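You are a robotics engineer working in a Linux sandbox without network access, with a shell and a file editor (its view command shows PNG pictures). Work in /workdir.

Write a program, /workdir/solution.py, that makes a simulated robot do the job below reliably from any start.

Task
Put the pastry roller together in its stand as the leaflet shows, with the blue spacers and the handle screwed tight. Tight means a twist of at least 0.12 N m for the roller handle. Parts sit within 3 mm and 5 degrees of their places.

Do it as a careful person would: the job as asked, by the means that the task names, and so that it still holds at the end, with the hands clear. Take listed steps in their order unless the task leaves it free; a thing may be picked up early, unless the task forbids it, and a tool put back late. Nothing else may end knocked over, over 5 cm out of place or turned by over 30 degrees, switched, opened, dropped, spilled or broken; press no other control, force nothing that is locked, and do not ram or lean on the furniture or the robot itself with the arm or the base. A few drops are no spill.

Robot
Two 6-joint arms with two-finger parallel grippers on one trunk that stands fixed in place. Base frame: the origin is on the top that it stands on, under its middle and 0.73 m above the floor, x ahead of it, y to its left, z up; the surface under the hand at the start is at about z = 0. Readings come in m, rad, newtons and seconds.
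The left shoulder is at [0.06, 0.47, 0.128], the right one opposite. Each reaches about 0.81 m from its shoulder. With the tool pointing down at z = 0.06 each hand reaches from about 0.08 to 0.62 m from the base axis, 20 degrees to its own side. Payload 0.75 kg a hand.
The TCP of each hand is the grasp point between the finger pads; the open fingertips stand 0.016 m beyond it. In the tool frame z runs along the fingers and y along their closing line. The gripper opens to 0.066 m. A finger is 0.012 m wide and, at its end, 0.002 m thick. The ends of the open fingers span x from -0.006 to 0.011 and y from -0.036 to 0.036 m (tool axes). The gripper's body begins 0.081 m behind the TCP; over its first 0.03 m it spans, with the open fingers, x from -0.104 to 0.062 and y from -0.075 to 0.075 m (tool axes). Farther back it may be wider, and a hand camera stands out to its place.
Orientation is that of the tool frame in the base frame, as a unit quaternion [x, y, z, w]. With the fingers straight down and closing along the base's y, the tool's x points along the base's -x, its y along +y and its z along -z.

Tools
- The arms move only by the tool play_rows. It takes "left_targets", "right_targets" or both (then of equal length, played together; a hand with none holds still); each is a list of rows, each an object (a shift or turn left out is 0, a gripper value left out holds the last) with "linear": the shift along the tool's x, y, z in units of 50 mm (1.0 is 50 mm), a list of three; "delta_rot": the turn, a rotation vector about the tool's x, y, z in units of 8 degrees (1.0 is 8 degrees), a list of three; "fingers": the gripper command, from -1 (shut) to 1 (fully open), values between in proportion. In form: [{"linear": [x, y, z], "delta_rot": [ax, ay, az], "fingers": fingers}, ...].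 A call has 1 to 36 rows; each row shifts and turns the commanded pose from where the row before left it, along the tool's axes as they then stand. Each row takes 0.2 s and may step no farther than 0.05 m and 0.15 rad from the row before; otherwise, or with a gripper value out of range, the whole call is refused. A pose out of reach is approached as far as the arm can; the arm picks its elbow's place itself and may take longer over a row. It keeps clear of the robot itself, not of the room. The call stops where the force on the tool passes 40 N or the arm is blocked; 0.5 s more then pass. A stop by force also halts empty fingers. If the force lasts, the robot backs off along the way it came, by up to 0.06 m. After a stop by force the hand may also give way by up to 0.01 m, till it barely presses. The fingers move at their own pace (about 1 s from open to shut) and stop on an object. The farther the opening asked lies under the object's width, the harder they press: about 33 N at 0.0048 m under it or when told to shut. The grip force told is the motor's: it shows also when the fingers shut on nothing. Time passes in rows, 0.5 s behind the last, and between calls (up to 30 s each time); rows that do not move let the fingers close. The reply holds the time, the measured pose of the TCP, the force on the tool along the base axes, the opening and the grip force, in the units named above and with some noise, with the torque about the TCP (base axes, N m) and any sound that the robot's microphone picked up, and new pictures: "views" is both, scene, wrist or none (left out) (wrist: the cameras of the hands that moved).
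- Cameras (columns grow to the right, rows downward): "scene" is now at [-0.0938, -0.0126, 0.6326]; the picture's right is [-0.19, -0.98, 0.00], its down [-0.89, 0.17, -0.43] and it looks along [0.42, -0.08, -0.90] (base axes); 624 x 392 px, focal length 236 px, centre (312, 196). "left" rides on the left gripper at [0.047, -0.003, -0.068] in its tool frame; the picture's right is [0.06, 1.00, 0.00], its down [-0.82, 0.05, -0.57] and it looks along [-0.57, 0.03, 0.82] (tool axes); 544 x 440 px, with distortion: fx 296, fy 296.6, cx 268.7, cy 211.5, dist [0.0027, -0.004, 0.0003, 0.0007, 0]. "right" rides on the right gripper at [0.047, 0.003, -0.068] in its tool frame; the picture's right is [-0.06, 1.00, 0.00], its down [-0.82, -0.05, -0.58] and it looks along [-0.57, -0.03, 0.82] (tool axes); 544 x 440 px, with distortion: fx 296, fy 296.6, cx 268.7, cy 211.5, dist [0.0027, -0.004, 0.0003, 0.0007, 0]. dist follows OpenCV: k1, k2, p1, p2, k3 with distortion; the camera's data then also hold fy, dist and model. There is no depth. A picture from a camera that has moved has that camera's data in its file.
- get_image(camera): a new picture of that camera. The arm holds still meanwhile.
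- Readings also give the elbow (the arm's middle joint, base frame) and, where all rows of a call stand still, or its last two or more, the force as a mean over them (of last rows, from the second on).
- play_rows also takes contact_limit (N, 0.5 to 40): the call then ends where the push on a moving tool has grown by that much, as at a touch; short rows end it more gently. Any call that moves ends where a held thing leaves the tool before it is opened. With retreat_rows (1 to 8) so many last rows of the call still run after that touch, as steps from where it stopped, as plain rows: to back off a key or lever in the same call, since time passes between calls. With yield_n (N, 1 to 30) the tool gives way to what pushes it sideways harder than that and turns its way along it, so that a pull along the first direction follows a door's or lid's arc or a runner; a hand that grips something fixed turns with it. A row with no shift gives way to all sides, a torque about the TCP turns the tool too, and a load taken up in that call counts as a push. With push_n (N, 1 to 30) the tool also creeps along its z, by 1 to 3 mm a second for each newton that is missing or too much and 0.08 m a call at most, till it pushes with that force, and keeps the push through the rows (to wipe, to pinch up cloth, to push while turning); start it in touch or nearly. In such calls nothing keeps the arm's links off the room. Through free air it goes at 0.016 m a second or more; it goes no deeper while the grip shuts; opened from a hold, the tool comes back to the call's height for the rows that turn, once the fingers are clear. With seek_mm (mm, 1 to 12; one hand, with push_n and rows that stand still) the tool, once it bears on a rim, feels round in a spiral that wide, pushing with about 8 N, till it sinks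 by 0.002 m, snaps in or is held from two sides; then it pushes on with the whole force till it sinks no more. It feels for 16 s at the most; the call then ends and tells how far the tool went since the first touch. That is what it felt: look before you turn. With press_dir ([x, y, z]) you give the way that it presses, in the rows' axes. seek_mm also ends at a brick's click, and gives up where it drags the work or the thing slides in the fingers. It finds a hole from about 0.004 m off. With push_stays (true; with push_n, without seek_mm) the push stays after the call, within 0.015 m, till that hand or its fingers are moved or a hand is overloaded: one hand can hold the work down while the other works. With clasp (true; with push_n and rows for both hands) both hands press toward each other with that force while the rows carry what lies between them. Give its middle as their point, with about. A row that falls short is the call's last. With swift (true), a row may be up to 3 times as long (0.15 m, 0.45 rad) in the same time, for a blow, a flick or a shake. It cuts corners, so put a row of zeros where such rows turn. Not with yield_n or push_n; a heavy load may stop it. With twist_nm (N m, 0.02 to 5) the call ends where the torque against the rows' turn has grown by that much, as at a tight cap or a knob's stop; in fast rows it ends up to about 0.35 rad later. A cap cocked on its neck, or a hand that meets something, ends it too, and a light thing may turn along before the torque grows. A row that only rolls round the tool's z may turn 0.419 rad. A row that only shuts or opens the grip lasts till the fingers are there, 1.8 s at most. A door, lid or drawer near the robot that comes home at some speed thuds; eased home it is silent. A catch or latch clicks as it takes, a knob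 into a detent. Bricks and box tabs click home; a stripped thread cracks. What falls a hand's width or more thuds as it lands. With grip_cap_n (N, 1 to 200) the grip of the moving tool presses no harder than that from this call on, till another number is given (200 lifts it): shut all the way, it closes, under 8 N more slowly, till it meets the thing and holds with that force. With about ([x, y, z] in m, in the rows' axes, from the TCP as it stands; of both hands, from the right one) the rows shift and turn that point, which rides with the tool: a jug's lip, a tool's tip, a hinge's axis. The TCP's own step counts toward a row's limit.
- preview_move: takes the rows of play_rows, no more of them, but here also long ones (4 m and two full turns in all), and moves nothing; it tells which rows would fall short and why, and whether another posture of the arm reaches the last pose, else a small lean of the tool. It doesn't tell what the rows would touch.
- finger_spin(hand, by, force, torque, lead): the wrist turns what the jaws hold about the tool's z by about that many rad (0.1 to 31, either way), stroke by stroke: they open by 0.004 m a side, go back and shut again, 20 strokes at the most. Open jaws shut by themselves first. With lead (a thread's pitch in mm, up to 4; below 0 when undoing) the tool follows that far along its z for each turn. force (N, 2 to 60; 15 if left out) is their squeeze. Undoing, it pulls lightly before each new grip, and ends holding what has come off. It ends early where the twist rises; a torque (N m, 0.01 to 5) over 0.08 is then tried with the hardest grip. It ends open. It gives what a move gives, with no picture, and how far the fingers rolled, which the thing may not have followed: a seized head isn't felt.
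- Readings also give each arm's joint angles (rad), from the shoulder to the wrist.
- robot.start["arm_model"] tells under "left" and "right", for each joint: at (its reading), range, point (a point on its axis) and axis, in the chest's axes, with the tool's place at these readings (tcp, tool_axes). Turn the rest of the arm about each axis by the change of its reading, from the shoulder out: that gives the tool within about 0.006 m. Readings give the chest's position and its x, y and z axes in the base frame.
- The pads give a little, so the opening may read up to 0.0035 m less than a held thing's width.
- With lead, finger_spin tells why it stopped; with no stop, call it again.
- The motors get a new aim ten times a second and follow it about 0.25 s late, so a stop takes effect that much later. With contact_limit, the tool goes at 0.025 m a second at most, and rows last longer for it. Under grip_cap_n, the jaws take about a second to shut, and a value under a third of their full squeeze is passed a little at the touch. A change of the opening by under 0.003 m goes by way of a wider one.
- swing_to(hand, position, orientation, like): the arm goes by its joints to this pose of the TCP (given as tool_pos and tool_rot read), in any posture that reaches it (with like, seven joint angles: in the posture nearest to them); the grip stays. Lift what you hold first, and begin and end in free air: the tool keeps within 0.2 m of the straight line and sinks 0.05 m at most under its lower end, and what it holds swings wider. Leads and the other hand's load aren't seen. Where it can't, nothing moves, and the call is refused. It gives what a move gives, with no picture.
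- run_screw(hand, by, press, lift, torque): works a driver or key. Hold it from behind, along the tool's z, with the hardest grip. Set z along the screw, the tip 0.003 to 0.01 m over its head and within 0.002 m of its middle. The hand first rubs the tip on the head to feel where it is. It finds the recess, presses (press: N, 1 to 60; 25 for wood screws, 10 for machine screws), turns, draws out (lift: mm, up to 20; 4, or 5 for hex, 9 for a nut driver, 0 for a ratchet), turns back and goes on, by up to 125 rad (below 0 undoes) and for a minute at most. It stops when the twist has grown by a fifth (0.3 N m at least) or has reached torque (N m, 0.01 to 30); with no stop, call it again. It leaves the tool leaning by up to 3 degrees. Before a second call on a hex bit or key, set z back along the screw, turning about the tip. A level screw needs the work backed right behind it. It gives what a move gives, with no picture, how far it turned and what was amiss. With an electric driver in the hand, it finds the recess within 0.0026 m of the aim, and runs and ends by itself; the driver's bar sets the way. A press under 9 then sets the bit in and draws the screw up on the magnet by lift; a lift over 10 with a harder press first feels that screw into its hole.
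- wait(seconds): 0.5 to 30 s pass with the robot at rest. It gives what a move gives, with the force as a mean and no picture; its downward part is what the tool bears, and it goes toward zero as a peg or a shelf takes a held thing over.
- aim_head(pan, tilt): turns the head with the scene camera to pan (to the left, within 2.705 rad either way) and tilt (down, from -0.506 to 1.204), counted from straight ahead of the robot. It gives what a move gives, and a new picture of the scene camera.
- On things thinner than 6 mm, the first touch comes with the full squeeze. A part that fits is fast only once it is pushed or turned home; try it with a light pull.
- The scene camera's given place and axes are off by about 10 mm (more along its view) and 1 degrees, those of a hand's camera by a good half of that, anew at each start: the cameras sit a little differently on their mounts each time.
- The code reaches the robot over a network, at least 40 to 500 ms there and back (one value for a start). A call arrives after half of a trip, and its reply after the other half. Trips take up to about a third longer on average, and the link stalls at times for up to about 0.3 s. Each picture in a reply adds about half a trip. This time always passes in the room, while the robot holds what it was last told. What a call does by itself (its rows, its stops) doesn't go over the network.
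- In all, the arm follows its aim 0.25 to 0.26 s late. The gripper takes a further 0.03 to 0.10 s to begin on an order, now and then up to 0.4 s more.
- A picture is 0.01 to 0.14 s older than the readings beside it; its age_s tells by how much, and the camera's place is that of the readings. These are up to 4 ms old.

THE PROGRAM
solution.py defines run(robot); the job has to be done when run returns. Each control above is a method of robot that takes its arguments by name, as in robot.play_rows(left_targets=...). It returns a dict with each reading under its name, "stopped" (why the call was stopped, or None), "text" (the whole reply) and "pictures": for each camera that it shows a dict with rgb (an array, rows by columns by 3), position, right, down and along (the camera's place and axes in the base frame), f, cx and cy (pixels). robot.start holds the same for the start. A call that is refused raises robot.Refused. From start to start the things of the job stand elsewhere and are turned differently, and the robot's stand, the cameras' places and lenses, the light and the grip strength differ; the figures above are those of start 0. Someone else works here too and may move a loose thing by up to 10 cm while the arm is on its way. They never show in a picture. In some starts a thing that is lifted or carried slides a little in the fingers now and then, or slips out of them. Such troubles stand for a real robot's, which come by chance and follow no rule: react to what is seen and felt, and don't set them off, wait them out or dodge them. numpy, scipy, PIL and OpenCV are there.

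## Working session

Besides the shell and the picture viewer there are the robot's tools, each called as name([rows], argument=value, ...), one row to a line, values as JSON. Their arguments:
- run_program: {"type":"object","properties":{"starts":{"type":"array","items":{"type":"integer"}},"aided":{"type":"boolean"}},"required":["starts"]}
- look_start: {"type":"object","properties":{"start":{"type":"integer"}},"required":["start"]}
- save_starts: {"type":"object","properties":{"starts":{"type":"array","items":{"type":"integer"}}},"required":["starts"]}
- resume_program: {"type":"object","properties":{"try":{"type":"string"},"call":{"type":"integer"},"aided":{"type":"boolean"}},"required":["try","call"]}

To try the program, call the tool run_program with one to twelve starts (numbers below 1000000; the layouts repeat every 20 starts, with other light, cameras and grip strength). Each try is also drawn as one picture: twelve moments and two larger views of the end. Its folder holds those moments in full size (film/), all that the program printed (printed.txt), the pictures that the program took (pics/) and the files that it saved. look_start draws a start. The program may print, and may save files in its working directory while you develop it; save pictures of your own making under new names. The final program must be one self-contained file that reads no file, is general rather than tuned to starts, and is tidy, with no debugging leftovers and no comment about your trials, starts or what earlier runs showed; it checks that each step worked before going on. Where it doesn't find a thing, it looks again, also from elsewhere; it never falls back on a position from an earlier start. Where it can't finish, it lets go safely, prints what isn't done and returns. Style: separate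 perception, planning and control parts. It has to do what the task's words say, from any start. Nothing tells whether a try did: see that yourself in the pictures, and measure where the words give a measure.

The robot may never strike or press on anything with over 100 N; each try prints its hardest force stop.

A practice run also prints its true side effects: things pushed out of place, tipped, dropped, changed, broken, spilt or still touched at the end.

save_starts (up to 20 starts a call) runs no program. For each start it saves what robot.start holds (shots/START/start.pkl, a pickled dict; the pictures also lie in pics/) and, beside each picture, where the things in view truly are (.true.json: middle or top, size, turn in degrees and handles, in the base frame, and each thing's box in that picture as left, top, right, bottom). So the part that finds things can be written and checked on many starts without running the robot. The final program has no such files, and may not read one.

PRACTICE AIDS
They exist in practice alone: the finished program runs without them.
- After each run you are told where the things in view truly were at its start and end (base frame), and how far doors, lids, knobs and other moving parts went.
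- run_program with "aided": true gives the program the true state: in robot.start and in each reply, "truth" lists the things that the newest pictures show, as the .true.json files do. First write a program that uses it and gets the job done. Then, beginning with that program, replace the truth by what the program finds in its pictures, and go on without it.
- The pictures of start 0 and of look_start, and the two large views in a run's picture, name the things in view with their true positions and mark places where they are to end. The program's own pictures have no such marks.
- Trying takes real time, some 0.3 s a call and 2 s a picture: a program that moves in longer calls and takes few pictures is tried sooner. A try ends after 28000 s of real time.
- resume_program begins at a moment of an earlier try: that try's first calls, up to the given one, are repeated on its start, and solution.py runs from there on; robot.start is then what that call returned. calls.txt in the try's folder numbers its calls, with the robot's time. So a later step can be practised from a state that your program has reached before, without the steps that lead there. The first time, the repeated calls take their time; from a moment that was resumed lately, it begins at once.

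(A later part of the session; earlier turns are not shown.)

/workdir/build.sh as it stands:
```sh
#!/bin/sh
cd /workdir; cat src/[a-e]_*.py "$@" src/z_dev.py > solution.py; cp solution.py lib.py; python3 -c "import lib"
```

```bash
cd /workdir && sed -n 1,360p src/b_perception.py
```

```text
# ======================================================================================
# Perception
# ======================================================================================

HEX_NORMALS = turn(Z, np.arange(6) * 60 * DEG)[:, :3, X]
UP = np.array([0.0, 0.0, 1.0])


def square_grid(reach, step):
    steps = np.linspace(-reach, reach, 2 * int(min(reach / step + 1, 60)) + 1)
    return np.stack(np.meshgrid(steps, steps), -1).reshape(-1, 2)


class View:
    """A picture, its lens, and the best known pose of its camera."""

    def __init__(self, picture):
        self.image = cv2.GaussianBlur(picture["rgb"].astype(np.float32), (0, 0), 0.7)
        self.focal = np.array([picture["f"], picture.get("fy", picture["f"])])
        self.centre = np.array([picture["cx"], picture["cy"]])
        self.lens = np.array(picture.get("dist", np.zeros(5)))
        axes = np.array([picture["right"], picture["down"], picture["along"]]).T
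        self.pose = frame(Rotation.from_matrix(axes).as_matrix(), picture["position"])
        self.clear = np.ones(self.image.shape[:2], np.uint8)
        self.linkage = self.q = self.gap = None

    def ride(self, linkage, q, gap):
        """Places a hand camera's picture by its arm, and masks the fingers in it."""
        self.linkage, self.q, self.gap, self.pose = linkage, q, gap, linkage.camera(q)
        self.clear[:] = 1
        for side in (1, -1):
            pixels = self.project(apply(linkage.jaws, finger_corners(gap, side)))
            for pair in zip(pixels, pixels[1:]):
                self.mask(np.concatenate(pair))
        return self

    def shrunk(self, factor):
        small = copy(self)
        small.image, small.clear = (cv2.resize(layer, None, fx=factor, fy=factor, interpolation=cv2.INTER_AREA)
                                    for layer in (self.image, self.clear))
        small.focal, small.centre = self.focal * factor, (self.centre + 0.5) * factor - 0.5
        return small

    def mask(self, pixels):
        hull = cv2.convexHull(pixels.round().astype(np.int32))
        cv2.fillConvexPoly(self.clear, hull, 0)
        cv2.polylines(self.clear, [hull], True, 0, 6)

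    def cover(self, thing):
        """Masks a thing that the hand holds in front of the camera."""
        for part in thing.shape.sections:
            ends = np.vstack([rim_points(part, z, MM)[0] for z in (part.low, part.high)])
            self.mask(self.pixels(apply(thing.pose, ends)))

    def project(self, points):
        flat = np.clip(points[..., :2] / np.maximum(points[..., 2:], MM), -2, 2)
        x, y = flat[..., 0], flat[..., 1]
        square = x * x + y * y
        k1, k2, p1, p2, k3 = self.lens
        gain = 1 + square * (k1 + square * (k2 + square * k3))
        bent = np.stack([x * gain + 2 * p1 * x * y + p2 * (square + 2 * x * x),
                         y * gain + 2 * p2 * x * y + p1 * (square + 2 * y * y)], -1)
        return bent * self.focal + self.centre

    def pixels(self, world_points):
        return self.project(apply(inv(self.pose), world_points))

    def shows(self, pixels):
        column, row = np.moveaxis(pixels.round().astype(int), -1, 0)
        rows, columns = self.clear.shape
        inside = (column >= 3) & (column < columns - 3) & (row >= 3) & (row < rows - 3)
        inside[inside] = self.clear[row[inside], column[inside]] > 0
        return inside

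    def colours(self, pixels):
        return cv2.remap(self.image, pixels.astype(np.float32), None, cv2.INTER_LINEAR,
                         borderMode=cv2.BORDER_REPLICATE)

    def slopes(self, pixels, colour):
        """Image gradients in one colour direction, with strong edges levelled to unit length."""
        last = np.array(self.clear.shape[::-1]) - 1
        left, top = np.clip(pixels.min((0, 1)) - 5, 0, last).astype(int)
        right, bottom = np.clip(pixels.max((0, 1)) + 5, 0, last).astype(int)
        part = np.s_[top:bottom + 1, left:right + 1]
        channel = self.image[part] @ unit(np.float32(colour))
        across, down = cv2.Sobel(channel, -1, 1, 0), cv2.Sobel(channel, -1, 0, 1)
        gain = self.clear[part] / (np.hypot(across, down) + 24)
        slope = cv2.GaussianBlur(np.dstack([across * gain, down * gain]), (0, 0), 1.0)
        return cv2.remap(slope, np.float32(pixels - (left, top)), None, cv2.INTER_LINEAR)


def first_hit(part, eye, rays, grow):
    """Where each ray enters a section, in lengths of the ray; infinite where it misses."""
    radius = part.radius + grow
    slabs = [(UP, part.low - grow, part.high + grow)]
    near, far = np.zeros(len(rays)), np.full(len(rays), np.inf)
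    if part.hexagon:
        slabs += [(normal, -radius, radius) for normal in HEX_NORMALS[:3]]
    else:
        a, b = (rays[:, :2] ** 2).sum(1) + 1e-15, rays[:, :2] @ eye[:2]
        root = np.sqrt(np.maximum(b * b - a * (eye[:2] @ eye[:2] - radius ** 2), 0))
        near, far = np.maximum((-b - root) / a, 0), (-b + root) / a
    for normal, low, high in slabs:
        ends = (np.array([[low], [high]]) - eye @ normal) / (rays @ normal + 1e-15)
        near, far = np.maximum(near, ends.min(0)), np.minimum(far, ends.max(0))
    return np.where(near < far, near, np.inf)


def unhidden(view, points, things, grow):
    """Which points, given in the camera's frame, have none of the things in front of them."""
    free = np.ones(len(points), bool)
    for thing in things:
        camera = inv(thing.pose) @ view.pose
        for part in thing.shape.sections:
            free &= first_hit(part, camera[:3, 3], points @ camera[:3, :3].T, grow) > 1
    return free


def rim_points(part, z, step):
    count = int(np.clip(2 * np.pi * part.radius / step, 18, 92)) | 1
    if part.hexagon:
        normals = np.repeat(HEX_NORMALS, count // 6, 0)
        along = np.tile((np.arange(count // 6) + 0.5) / (count // 6) - 0.5, 6)[:, None]
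    else:
        normals, along = turn(Z, np.arange(count) * 2 * np.pi / count)[:, :3, X], 0
    tangents = np.cross(UP, normals)
    return part.radius * (normals + along * tangents) + z * UP, tangents


def flank_points(part, eye, step):
    away, bearing = max(norm(eye[:2]), 1e-6), np.arctan2(eye[Y], eye[X])
    seen = (part.high - part.low) * away / norm(eye - UP * (part.low + part.high) / 2)
    count = int(min(40, seen / step)) if away > 1.16 * part.radius else 0
    heights = np.linspace(part.low, part.high, 2 * count + 1)[1::2]
    if part.hexagon:
        angles, radius = (np.arange(6) + 0.5) * 60 * DEG, part.radius / np.cos(30 * DEG)
    else:
        angles = bearing + np.array([1, -1]) * np.arccos(min(part.radius / away, 1))
        radius = part.radius
    points = radius * turn(Z, angles)[:, None, :3, X] + heights[:, None] * UP
    return points.reshape(-1, 3), UP


def edge_points(shape, eye, step):
    """Rows of point, tangent, inner point, colour and roughness on the edges seen from eye."""
    rows = []

    def add(points, tangents, inner, colour, rough=0.0, free=np.inf):
        """Adds an edge that counts where the ray to it runs free for that share of its length."""
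        block = np.tile(np.concatenate([np.zeros(6), inner, colour, (rough, free)]), (len(points), 1))
        block[:, :3], block[:, 3:6] = points, tangents
        rows.append(block)

    for start, end, inner, colour in shape.lines:
        count = int(np.clip(norm(end - start) / step / 2, 4, 60))
        add(np.linspace(start, end, count + 2)[1:-1], unit(end - start), inner, colour)
    for part in shape.sections:
        for edge in (rim_points(part, part.low, step), rim_points(part, part.high, step),
                     flank_points(part, eye, step)):
            add(*edge, UP * (part.low + part.high) / 2, part.colour, part.rough)
    rims = tuple(rim for rim in shape.rims if eye[Z] > rim.high)
    for rim in rims + (shape.under_rims if eye[Z] < -0.1 * norm(eye) else ()):
        if rim.radius - shape.bore > 1.1 * step:
            add(*rim_points(rim, rim.high, step), UP * rim.high, rim.colour, rim.rough, 0.995)
    if shape.bore > 1.5 * step:
        for z, other_z in np.array([(MM, shape.height - MM), (shape.height - MM, MM)]):
            points, tangents = rim_points(Section(shape.bore, z, z), z, step / 2)
            beyond = eye + (points - eye) * (other_z - eye[Z]) / (z - eye[Z])
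            through = norm(beyond[:, :2], axis=1) < shape.bore
            add(points[through], tangents[through], UP * z, (0, 0, 0), free=0)
    edges = np.vstack(rows)
    for part in shape.sections:
        edges = edges[first_hit(part, eye, edges[:, :3] - eye, -0.02 * MM) >= edges[:, -1]]
    edges[:, 9:12] = unit(edges[:, 9:12])
    return edges[:, :-1]


class Outline:
    """The edges that a thing should show in a view, as pixels with outward normals."""

    def __init__(self, view, thing, others=(), whole=False):
        self.view, self.pose = view, inv(view.pose) @ thing.pose
        eye = inv(self.pose)[:3, 3]
        self.scale = view.focal[0] / norm(eye - UP * thing.shape.height / 2)
        rows = edge_points(thing.shape, eye, 3 / self.scale)
        ahead = apply(self.pose, rows[:, :3])
        keep = (ahead[:, Z] > 0.01) & (whole | view.shows(view.project(ahead)))
        keep &= unhidden(view, ahead, [other for other in others if other is not thing], MM)
        self.share = keep.mean() if len(keep) else 0.0
        self.points, tangents, inner, self.colour, rough = np.hsplit(rows[keep], [3, 6, 9, 12])
        self.pixels, self.shiny = self.image_of(self.points), self.colour.min(1) > 0
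        along = unit(self.image_of(self.points + 1e-5 * tangents) - self.pixels)
        inward = self.image_of(self.points + 0.01 * (inner - self.points)) - self.pixels
        self.normals = along[:, ::-1] * (1, -1)
        self.normals *= -np.sign((inward * self.normals).sum(1))[:, None]
        self.noise = np.hypot(0.45, rough[:, 0] * view.focal[0] / ahead[keep, Z])

    def image_of(self, points):
        return self.view.project(apply(self.pose, points))

    def response(self, shifts):
        """Mean agreement of the picture's edges with the outline, for each way its pixels shift."""
        total, places = np.zeros(len(shifts)), shifts.reshape(len(shifts), -1, 2) + self.pixels
        for colour in np.unique(self.colour, axis=0):
            group, signed = (self.colour == colour).all(1), colour.any() and colour.min() <= 0
            ways = [colour] if signed else [WOOD] if colour.any() else [SHADE, WOOD]
            inward = [-np.einsum("spi,pi->sp", self.view.slopes(places[:, group], way), self.normals[group])
                      for way in ways]
            total += (inward[0] if signed else np.abs(inward).mean(0) - 0.1).sum(1)
        return total / max(len(self.points), 12)

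    def best_shift(self, reach):
        shifts = square_grid(reach, 1.5)
        score = self.response(shifts)
        return shifts[score.argmax()], score.max()

    def gaps(self, reach, moved=(0, 0)):
        """Pixels from each point to the nearby edge along its normal; NaN where there is none."""
        if not len(self.points):
            return np.zeros(0)
        steps = np.arange(-reach - 1, reach + 1.1, 0.5)
        start = self.pixels + moved
        profile = self.view.colours(start[:, None] + self.normals[:, None] * steps[:, None])
        change, steps = profile[:, :-2] - profile[:, 2:], steps[2:-2]
        strength = np.where(self.colour.any(1)[:, None], (change * self.colour[:, None]).sum(2),
                            norm(change, axis=2))
        strength[self.shiny] = norm(change - 0.8 * change.mean(2, keepdims=True), axis=2)[self.shiny]
        before, here, after = strength[:, :-2], strength[:, 1:-1], strength[:, 2:]
        peaks = here * (here >= before) * (here > after) * (here > 3)
        best = np.arange(len(here)), (peaks * np.exp(-0.5 * (steps / (reach + 0.5)) ** 2)).argmax(1)
        bend = np.minimum(before[best] - 2 * here[best] + after[best], -1e-6)
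        gap = steps[best[1]] + 0.25 * (before[best] - after[best]) / bend + self.normals @ moved
        return np.where((peaks[best] > 0) & self.view.shows(start), gap, np.nan)

    def jacobian(self):
        """Pixels that each point moves along its normal as the thing shifts and turns."""
        moved = self.image_of(apply(nudge(1e-6 * np.eye(6)), self.points))
        return ((moved - self.pixels) * self.normals).sum(2).T / 1e-6

    def matched(self):
        return np.abs(self.gaps(4)) < 0.5 + 2 * self.noise


def edge_equations(jacobian, gaps, noise, step, tolerance):
    """Robust normal equations of one outline; blur may swell or shift it by a part of a pixel."""
    left = gaps - jacobian[:, :6] @ step
    weight = 1 / (noise ** 2 + tolerance ** 2) / (1 + (left / np.hypot(1.5 * noise, tolerance)) ** 2) ** 1.5
    matrix, vector = jacobian.T @ (weight[:, None] * jacobian), jacobian.T @ (weight * gaps)
    blur = matrix[:6, 6:] @ inv(matrix[6:, 6:] + np.eye(3))
    return matrix[:6, :6] - blur @ matrix[6:, :6], vector[:6] - blur @ vector[6:]


def adjust(sightings, place, deviations, reaches, others=(), search=0):
    """Finds the parameters with which the outlines of all (view, thing) sightings fit best.

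    place(x) sets the poses of views and things; x is zero beforehand, give or take deviations.
    With search, each outline first looks that many pixels around for its match.
    """
    def relative(x):
        place(x * deviations)
        return inv(np.array([v.pose for v, _ in sightings])) @ np.array([t.pose for _, t in sightings])

    x, free = np.zeros(len(deviations)), np.nonzero(deviations)[0]
    for reach in reaches:
        moved = [relative(x + 1e-3 * np.eye(len(x))[i]) for i in free]
        back = inv(relative(x))
        links = np.stack([as_six(back @ pose) / 1e-3 for pose in moved], -1)
        edges = []
        for (view, thing), link in zip(sightings, links):
            outline = Outline(view, thing, others, whole=search > 0)
            offset, score = outline.best_shift(search) if search else (np.zeros(2), 1)
            gaps = outline.gaps(reach, offset)
            seen = np.isfinite(gaps)
            if score > 0.3 and seen.sum() > 5:
                swell = np.hypot(0.3, 0.1 * MM * outline.scale)
                jacobian = np.c_[outline.jacobian(), np.full(len(gaps), swell), 0.12 * outline.normals]
                edges.append((link, jacobian[seen], gaps[seen], outline.noise[seen]))
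        step = np.zeros(len(free))
        for tolerance in np.geomspace(max(search, reach / 2), reach / 6, 10 if search else 3):
            matrix, vector = np.eye(len(free)), -x[free]
            for link, *edge in edges:
                block, pull = edge_equations(*edge, link @ step, tolerance)
                matrix, vector = matrix + link.T @ block @ link, vector + link.T @ pull
            step = np.linalg.solve(matrix, vector)
        x[free] += step
        search = 0
    place(x * deviations)


def placer(deviations):
    """The place function and the deviations for adjusting each key's pose by its own six."""
    starts = np.array([item.pose for item in deviations])

    def place(x):
        for item, pose in zip(deviations, starts @ nudge(x.reshape(-1, 6))):
            item.pose = pose
    return place, np.concatenate(list(deviations.values()))


def share_of(matched):
    return matched.sum() / max(len(matched), 20)


def support(views, thing, others=()):
    """The share of a thing's visible outline that lies on edges of the pictures."""
    return share_of(np.concatenate([Outline(view, thing, others).matched() for view in views]))


def hunt(thing, views, reach):
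    """Slides a thing, level, to where the views match its outline best; returns how well they do."""
    outlines = [Outline(view, thing, whole=True) for view in views]
    shifts = np.insert(square_grid(reach, 1.5 / outlines[0].scale), Z, 0, 1)
    score = np.zeros(len(shifts))
    for view, outline in zip(views, outlines):
        if len(outline.points):
            centre = apply(thing.pose, outline.points.mean(0))
            score += outline.response(view.pixels(centre + shifts) - view.pixels(centre))
    thing.pose = shift(*shifts[score.argmax()]) @ thing.pose
    return score.max() / len(views)


def grope(thing, views):
    """Shifts and swivels a long thing by turns, ever less, to where the views match it best."""
    draws = np.random.default_rng(0).normal(size=(1500, 6))
    draws[0] = 0
    pivot = shift(z=thing.shape.rests[0][1])
    for size, deviations in product((1, 0.6, 0.25), (spread(6, 6, 0, 0), spread(0, 0, 8, 0))):
        moves = pivot @ nudge(size * deviations * draws) @ inv(pivot)
        score = -0.004 * size * (draws[:, deviations > 0] ** 2).sum(1)
        for view in views:
            outline = Outline(view, thing, whole=True)
            if len(outline.points):
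                shifts = outline.image_of(apply(moves, outline.points)) - outline.pixels
                score += outline.response(shifts) / len(views)
        thing.pose = thing.pose @ moves[score.argmax()]


def find_flats(thing, views, others=(), doubt=np.inf):
    """Turns a six-sided thing so that its corners lie where its smooth shading is broken."""
    part = max(thing.shape.sections, key=lambda part: part.hexagon * (part.high - part.low))
    corners = turn(Z, (np.arange(360) + 30) * DEG)
    heights = np.linspace(part.low + 2 * MM, part.high - 3 * MM, 24)[:, None] * UP
    ridge = heights + (part.radius / np.cos(30 * DEG), 0, 0)
    evidence = np.zeros(60)
    for view in views:
        poses = inv(view.pose) @ thing.pose @ corners
        points = apply(poses, ridge + (MM, 0, 0))
        rays = unit((points @ poses[:, :3, :3])[..., :2])
        seen = (rays[..., X] < -0.8) & view.shows(view.project(points))
        seen[seen] = unhidden(view, points[seen], [thing, *others], 0.5 * MM)
        pixel = norm(points.mean((0, 1))) / view.focal[0]
        steps = pixel * np.array([(-0.58 * abs(step), step, 0) for step in range(-2, 3)])
        across = np.log([view.colours(view.project(apply(poses, ridge + step))) + 10 for step in steps])
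        profile = (across * seen[..., None]).sum(2) / (seen.sum(1)[:, None] + 4)
        breaks = norm(np.diff(profile, 2, axis=0), axis=(0, 2))
        evidence += breaks.reshape(6, 60).max(0) * MM / pixel
    evidence = sum(weight * np.roll(evidence, step) for step, weight in enumerate((1, 2, 3, 2, 1), -2))
    turns = wrap(np.arange(60), 60) * DEG
    thing.pose = thing.pose @ turn(Z, turns[(evidence / (1 + (turns / doubt) ** 2)).argmax()])
```

```bash
cd /workdir && sed -n 361,700p src/b_perception.py
```

```text
def find_jaws(views):
    """Sees where the open fingers stand in front of a hand's camera, and so where that is mounted."""
    linkage, blend = views[0].linkage, copy(views[0])
    blend.image = sum(view.image for view in views) / len(views)
    blend.pose, blend.clear = np.eye(4), np.ones_like(blend.clear)
    shape, fits = finger_shape(np.mean([view.gap for view in views])), []
    for depth in np.arange(-27, 28, 6) * MM:
        fingers = Thing(shape, shift(z=depth) @ inv(linkage.mount))
        adjust([(blend, fingers)], *placer({fingers: spread(5, 5, .4, .4)}), (14, 8, 4, 2, 2), search=70)
        fits.append((support([blend], fingers), fingers.pose))
    score, linkage.jaws = max(fits, key=first)
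    linkage.errors[14:17] = inv(linkage.jaws @ linkage.mount)[:3, 3]
    for view in views:
        view.ride(linkage, view.q, view.gap)
    return score


def landmarks_of(bench):
    kinds = (STAND, RED_SPACER, SPACER, WHEEL)
    return [bench.board] + [thing for thing in bench.things if thing.upright and thing.shape in kinds]


def calibrate(views, landmarks, searches):
    """Fits the arms' errors, the fixed cameras and the landmarks' places to all the views."""
    linkages = list(dict.fromkeys(view.linkage for view in views if view.linkage))
    count = len(Linkage.ERROR_SPREAD)
    for search in searches:
        loose = {view: spread(12, 20, 1.2, 1.2) for view in views if not view.linkage}
        for thing in landmarks:
            loose[thing] = spread(10, 0, 0, 5 * (thing.shape.hexagonal or thing.shape is BOARD))
        place_loose, deviations = placer(loose)
        starts = [linkage.errors for linkage in linkages]

        def place(x):
            place_loose(x[count * len(linkages):])
            for i, linkage in enumerate(linkages):
                linkage.errors = starts[i] + x[i * count:(i + 1) * count]
                riders = [view for view in views if view.linkage is linkage]
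                for view, pose in zip(riders, linkage.camera(np.array([v.q for v in riders]))):
                    view.pose = pose

        sightings = [(view, thing) for view in views for thing in landmarks
                     if (not search if thing.shape is BOARD else Outline(view, thing).share > 0.3)]
        adjust(sightings, place, np.r_[np.tile(Linkage.ERROR_SPREAD, len(linkages)), deviations],
               (4,) if search else (6, 3, 2), () if search else landmarks, search)
    return np.median([support([view], thing, landmarks) for view, thing in sightings])


class Chart:
    """A view redrawn as a map of the bench, in log colours relative to the board's wood."""
    STEP, LEVEL = 2 * MM, 19 * MM
    xy = np.moveaxis(np.mgrid[-0.1:0.66:STEP, -0.66:0.66:STEP], 0, -1)
    # How each shape stands out: weights of red, green and blue, its core's width, its rim's radius.
    MARKS = {WHEEL: ((.6, .4, 1), 36, 42), SPACER: ((-.8, 0, .8), 14, 22),
             RED_SPACER: ((1, -1, 0), 14, 27), STAND: ((-.7, 0, 0), 80, 78),
             HANDLE: ((2, -2.2, 0), 16, 46), AXLE: ((2, -2.2, 0), 16, 46)}

    def __init__(self, view, board=None, known=()):
        self.view = view
        points = np.dstack([self.xy, np.full(self.xy.shape[:2], self.LEVEL)])
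        pixels = view.pixels(points)
        self.seen = view.shows(pixels)
        local = apply(inv(board.pose if board else shift(0.3)), points)[..., :2]
        inner = self.seen & (np.abs(local) < BOARD_SIZE * (0.48 if board else 0.33)).all(-1)
        self.logs = np.log(view.colours(pixels) + 4)
        self.logs -= np.median(self.logs[inner], 0) if inner.any() else self.logs
        self.logs[~self.seen] = 0
        behind, aside = local[..., X] - BOARD_SIZE[X] / 2, np.abs(local[..., Y])
        leaflet = (behind > 0) & (aside < 0.24 + 0.5 * behind)
        self.bench = self.seen & ~leaflet & (aside < BOARD_SIZE[Y] / 2 + 0.23)
        for thing in known:
            self.blank(thing)

    def at_height(self, xy, z):
        eye = self.view.pose[:3, 3]
        return np.r_[eye[:2] + (xy - eye[:2]) * (eye[Z] - z) / (eye[Z] - self.LEVEL), z]

    def board(self):
        tint = np.abs(self.logs - self.logs[..., 1:2])
        wood = self.seen & (tint < (0.09, 1, 0.13)).all(-1) & (self.logs[..., 1] > -0.7)
        wood = cv2.morphologyEx(wood.astype(np.uint8), cv2.MORPH_OPEN, np.ones((13, 13)))
        count, labels = cv2.connectedComponents(wood)
        patch = max((self.xy[labels == i] for i in range(1, count)), key=len, default=np.zeros((1, 2)))
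        centre, size, angle = cv2.minAreaRect(patch.astype(np.float32))
        if np.abs(np.sort(size) - BOARD_SIZE).max() > 0.09:
            return None
        yaw = wrap(angle * DEG + (size[0] > size[1]) * np.pi / 2, np.pi)
        return Thing(BOARD, shift(*self.at_height(np.array(centre), BOARD_TOP)) @ turn(Z, yaw))

    def blank(self, thing):
        """Takes a known thing off the map, but not the stand's plate, as a part may lie on that."""
        near = norm(self.xy - thing.middle[:2], axis=-1) < 0.2
        local = apply(inv(thing.pose), np.vstack([self.view.pose[:3, 3],
                                                  np.insert(self.xy[near], Z, self.LEVEL, 1)]))
        near[near] = np.isfinite([first_hit(part, local[0], local[1:] - local[0], 3 * MM)
                                  for part in thing.shape.sections if part is not PLATE]).any(0)
        self.logs[near], self.bench[near] = 0, False

    def spots(self, shape):
        """The places that stand out from all around them as the shape would, the clearest first."""
        weights, core, rim = self.MARKS[shape]
        mark = np.maximum(self.logs @ np.float32(weights), 0)
        soft = cv2.blur(mark, (5, 5))
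        steps = turn(Z, np.arange(8) * 45 * DEG)[:, :2, X] * rim * MM / self.STEP
        around = np.sort([np.roll(soft, step, (0, 1)) for step in steps.round().astype(int)], 0)
        score = (cv2.blur(mark, (int(core * MM / self.STEP) | 1,) * 2) - around[-2]) * self.bench
        peaks = (score == cv2.dilate(score, np.ones((int(1.6 * rim * MM / self.STEP) | 1,) * 2)))
        peaks &= score > 0.12
        return sorted(zip(score[peaks], self.xy[peaks]), key=lambda spot: -spot[0])

    def guesses(self, shape, rest, xy, floor):
        """The poses of a shape that rests in this way at a spot, those that suit the picture first."""
        (tilt, height), scored = rest, []
        step, reach = (5 if shape is AXLE else 15, 24 * MM) if tilt and shape.hexagonal else (15, 9 * MM)
        place = self.at_height(xy, floor + height)
        pixels = reach * self.view.focal[0] / norm(self.view.pose[:3, 3] - place)
        view = self.view.shrunk(np.clip(15 / pixels, 0.1, 1))
        for yaw in np.arange(0, 360 if tilt else 60 if shape.hexagonal else 1, step) * DEG:
            thing = Thing(shape, shift(*place) @ turn(Z, yaw) @ turn(Y, tilt) @ shift(z=-shape.rests[0][1]))
            scored.append((hunt(thing, [view], reach), thing))
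        if tilt:
            scored = [scored[i - 1] for i in range(len(scored))
                      if scored[i - 1][0] >= max(scored[i - 2][0], scored[i][0])]
        return [thing for _, thing in sorted(scored, key=first, reverse=True)]


def fit(thing, views, deviations, reaches, others=()):
    """Fits one thing to the views and returns how well they bear it out."""
    adjust([(view, thing) for view in views], *placer({thing: deviations}), reaches, others)
    return support(views, thing, others)


def fit_resting(thing, views, others):
    """Like fit, for a thing at rest. Standing upright is the likelier way to rest and scores more."""
    if thing.tumbled:
        find_flats(thing, views, others)
        return 0.95 * fit(thing, views, spread(1, 2, 0.5, 0), (5, 3, 2), others)
    if not thing.upright:
        return 0.88 * fit(thing, views, spread(3, 6, 6, 0), (5, 3, 2, 2), others)
    may_lean = thing.shape is AXLE and len(views) > 1
    deviations = spread(8, 0.3, 1.5 * may_lean, 8 * (thing.shape is STAND))
    score = fit(thing, views, deviations, (5, 3, 2), others)
    if thing.shape in (AXLE, HANDLE):
        for _ in range(2):
            find_flats(thing, views, others)
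            score = fit(thing, views, spread(1, 0, 0, 0), (3, 2), others)
    return score


def likeliest(shape, rests, xy, chart, views, bench, known):
    """Score and pose of the shape at a spot of the chart, as the nearest views bear it out best."""
    place = np.r_[xy, 0]
    guesses = [guess for rest in rests
               for guess in chart.guesses(shape, rest, xy, bench.floor(place))[:2 if rest in TUMBLES else 3]]
    near = sorted(views, key=lambda view: norm(view.pose[:3, 3] - place))
    near = [view for view in near if view.shows(view.pixels(place[None]))[0]
            and Outline(view, guesses[0], known).share > 0.6][:5] or [chart.view]
    for guess in guesses:
        if guess.tumbled:
            grope(guess, near)
    scores = [fit_resting(guess, near, known) for guess in guesses]
    dbg(" find", shape.name, xy * 1000, np.array(scores), len(near))
    return max(zip(scores, guesses), key=first)


def find(wanted, views, bench):
    """As many of the wanted shapes, all of one colour, as the views show beside the known things."""
    wanted, found = list(wanted), []
    known = [thing for thing in bench.things if thing.shape is not CUP or AXLE not in wanted]
    for view in views:
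        if not wanted:
            break
        chart = Chart(view, bench.board, known + found)
        spots, scene = chart.spots(wanted[0])[:len(wanted) + 1], (chart, views, bench, known)
        fits = {shape: [likeliest(shape, shape.rests, xy, *scene) for _, xy in spots]
                for shape in dict.fromkeys(wanted)}
        if AXLE in fits and all(score < 0.55 for score, _ in fits[AXLE]):
            fits[AXLE] = [max(upright, likeliest(AXLE, TUMBLES, xy, *scene), key=first)
                          for upright, (_, xy) in zip(fits[AXLE], spots)]
        merit = np.array([[(score + 0.3 * contrast) * (score > 0.5)
                           for (score, _), (contrast, _) in zip(fits[shape], spots)] for shape in wanted])
        pairs = zip(*linear_sum_assignment(merit, maximize=True))
        for thing in [fits[wanted[i]][spot][1] for i, spot in pairs if merit[i, spot]]:
            wanted.remove(thing.shape)
            found.append(thing)
    return found


def find_stand(bench, views):
    bench.stand = next(iter(find([STAND], views, replace(bench, stand=None, loose=[]))), bench.stand)


def take_stock(bench, views):
    """Finds all the loose parts afresh."""
    bench.loose = []
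    for shapes in ((RED_SPACER,), (SPACER,), (WHEEL,), (AXLE, HANDLE)):
        bench.loose += find([shape for shape in KIT[len(bench.built):] if shape in shapes], views, bench)
    for t in bench.things[3:]: dbg('stock', t.shape.name, t.middle * 1000, tilt_of(t.pose) / DEG, yaw_of(t.pose) / DEG)


def find_again(bench, thing, view):
    """The pose that a loose thing has in a close view; it may have been moved since it was seen.

    The known pose is favoured, most of all a tilted one, which has been seen from several sides.
    """
    rest, unmoved, nudged = bench.without(thing), replace(thing), replace(thing)
    hunt(nudged, [view], 10 * MM)
    score, seen = max((fit_resting(unmoved, [view], rest.things) + 0.07, unmoved),
                      (fit_resting(nudged, [view], rest.things), nudged), key=first)
    score += 0.1 * (not thing.upright)
    dbg('again', thing.shape.name, score, six(inv(thing.pose) @ seen.pose))
    if score < 0.75 and not thing.tumbled:
        for other in find([thing.shape], [view], rest):
            score, seen = max((score, seen), (fit_resting(other, [view], rest.things), other), key=first)
            dbg('other', score, six(inv(thing.pose) @ seen.pose))
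    if score < 0.5:
        raise Setback(f"the {thing.shape.name} is not where it was")
    return seen.pose


def track_stand(bench, views):
    """Brings the place of the stand, and of all that it carries, up to date."""
    views = [view for view in views if Outline(view, bench.stand, bench.built).share > 0.2]
    if not views:
        return
    best, yaw = (0.4, None), 2 * bool(views[0].linkage and not bench.built)
    for search in (0, 0.02, 0.12):
        if best[0] < 0.6:
            stand = replace(bench.stand)
            hunt(stand, views, search)
            score = fit(stand, views, spread(3, 0, 0, yaw), (4, 2, 2), bench.built)
            best = max(best, (score - search, stand), key=first)
            dbg('stand', score, six(inv(bench.stand.pose) @ stand.pose))
    if not best[1]:
        raise Setback("the stand is not where it was")
    bench.move_stand(best[1].pose)


def find_entry(bench, views):
    """The middle of the entry. The axle can lean a little, so its tip is looked for."""
    if not bench.built:
        return bench.entry[:3, 3]
    tip = Thing(TIP, bench.entry)
    hunt(tip, views, 3 * MM)
    score = fit(tip, views, spread(2, 1, 0, 0), (3, 2, 2))
    dbg('tip', score, (tip.pose - bench.entry)[:3, 3] * 1000)
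    return (tip.pose if score > 0.45 else bench.entry)[:3, 3]


def in_fingers(thing, hand):
    """A thing as the load of the hand that has just shut on it, and so has centred it."""
    pose = right_way_up(Thing(thing.shape, inv(hand) @ thing.pose))
    pinched = pose @ shift(z=apply(inv(pose), PINCH[None])[0, Z])
    return Thing(thing.shape, shift(y=-pinched[Y, 3]) @ pose)


def slips_of(load):
    """Ways in which a part may have slipped in the fingers, likeliest first, as (doubt, pose)."""
    room = load.shape.height - apply(inv(load.pose), PINCH[None])[0, Z]
    slips = [(0, 0, 0, 0)] + [(0.12, down, 0, 0) for down in np.arange(-7.5 * MM, room + 5 * MM, 3 * MM)]
    slips += [(0.12 + abs(angle) / 200, down * MM, out * MM, angle * DEG)
              for angle, down, out in product((0, -12, 12, -24, 24), (0, 4), (0, -4, 4))]
    outward = unit(np.cross(load.pose[:3, Z], (0, 1, 0)))
    pinched = shift(*-PINCH) @ load.pose
    return [(doubt, shift(*PINCH + out * outward) @ turn(Y, angle) @ pinched @ shift(z=-down))
            for doubt, down, out, angle in slips]


def find_load(load, view):
    """Sees how a part sits in the fingers, allowing for its having slid. Masks it in the view."""
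    hand = view.pose @ view.linkage.jaws

    def fitted(pose):
        held = Thing(load.shape, None)

        def place(change):
            held.pose = hand @ shift(*PINCH) @ nudge(change) @ shift(*-PINCH) @ pose
        adjust([(view, held)], place, np.r_[1.5 * MM, 0.5 * MM, 1.5 * MM, DEG, 2 * DEG, DEG], (8, 5, 3, 2, 2))
        return held

    def score(held):
        """The axle's rod looks the same however far it has slid, so the rest must match by itself."""
        outline = Outline(view, held)
        matched = outline.matched()
        return min(share_of(matched), share_of(matched[outline.points[:, Z] < 65 * MM]))

    best = (-1, None)
    for doubt, pose in slips_of(load):
        if best[0] < 0.56:
            held = fitted(pose)
            if score(held) > 0.4 and held.shape is AXLE:
                find_flats(held, [view], doubt=30 * DEG)
            if score(held) > 0.4 and doubt:
                held = fitted(inv(hand) @ held.pose)
            best = max(best, (score(held) - doubt, held), key=first)
    held = best[1]
    dbg('load', best[0], held and six(inv(hand @ load.pose) @ held.pose), 'gap', view.gap * 1000)
    if score(held) < 0.45:
        raise Setback(f"the {load.shape.name} sits badly in the fingers")
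    load.pose = inv(hand) @ held.pose
    view.cover(held)


def blue_share(view, ring):
    """How much of the place of a ring's top face is bluer than the wheel around it."""
    def blueness(radius):
        circle = rim_points(Section(radius, 0, 0), ring.shape.height, MM)[0]
        red, _, blue = view.colours(view.pixels(apply(ring.pose, circle))[None])[0].T
        return (blue + 5) / (red + 5)
    return (blueness(8.5 * MM) > 1.22 * np.median(blueness(18 * MM))).mean()


def in_place(bench, part, view):
    """Whether the view shows a part where it should sit. A handle's pose is set to the one seen."""
    others, fits = [bench.stand] + bench.built[:1], []
    for yaw in (0, -20, 20) if part.shape.hexagonal else (0,):
        seen = Thing(part.shape, part.pose @ turn(Z, yaw * DEG))
        hunt(seen, [view], 3 * MM)
        score = fit(seen, [view], spread(1.5, 1.5, 0, 0), (6, 4, 2, 2), others)
        if part.shape.hexagonal:
            find_flats(seen, [view], others, doubt=20 * DEG)
            score = fit(seen, [view], spread(1, 1, 0.7, 3), (8, 4, 2, 2), others)
        fits.append((score, seen))
    score, seen = max(fits, key=first)
    dbg('in place', part.shape.name, score, six(inv(part.pose) @ seen.pose), blue_share(view, seen))
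    if part.shape.bore and (blue_share(view, seen) > 0.3) != (part.shape is SPACER):
        return False
    if score < (0.7 if part.shape is WHEEL else 0.5) or norm(seen.middle - part.middle) > 7 * MM:
        return False
    if part.shape is HANDLE:
        part.pose = shift(*seen.pose[:3, 3]) @ turn(Z, yaw_of(seen.pose))
    return True
```

```bash
cd /workdir && ./build.sh && echo ok
```

```text
ok
```

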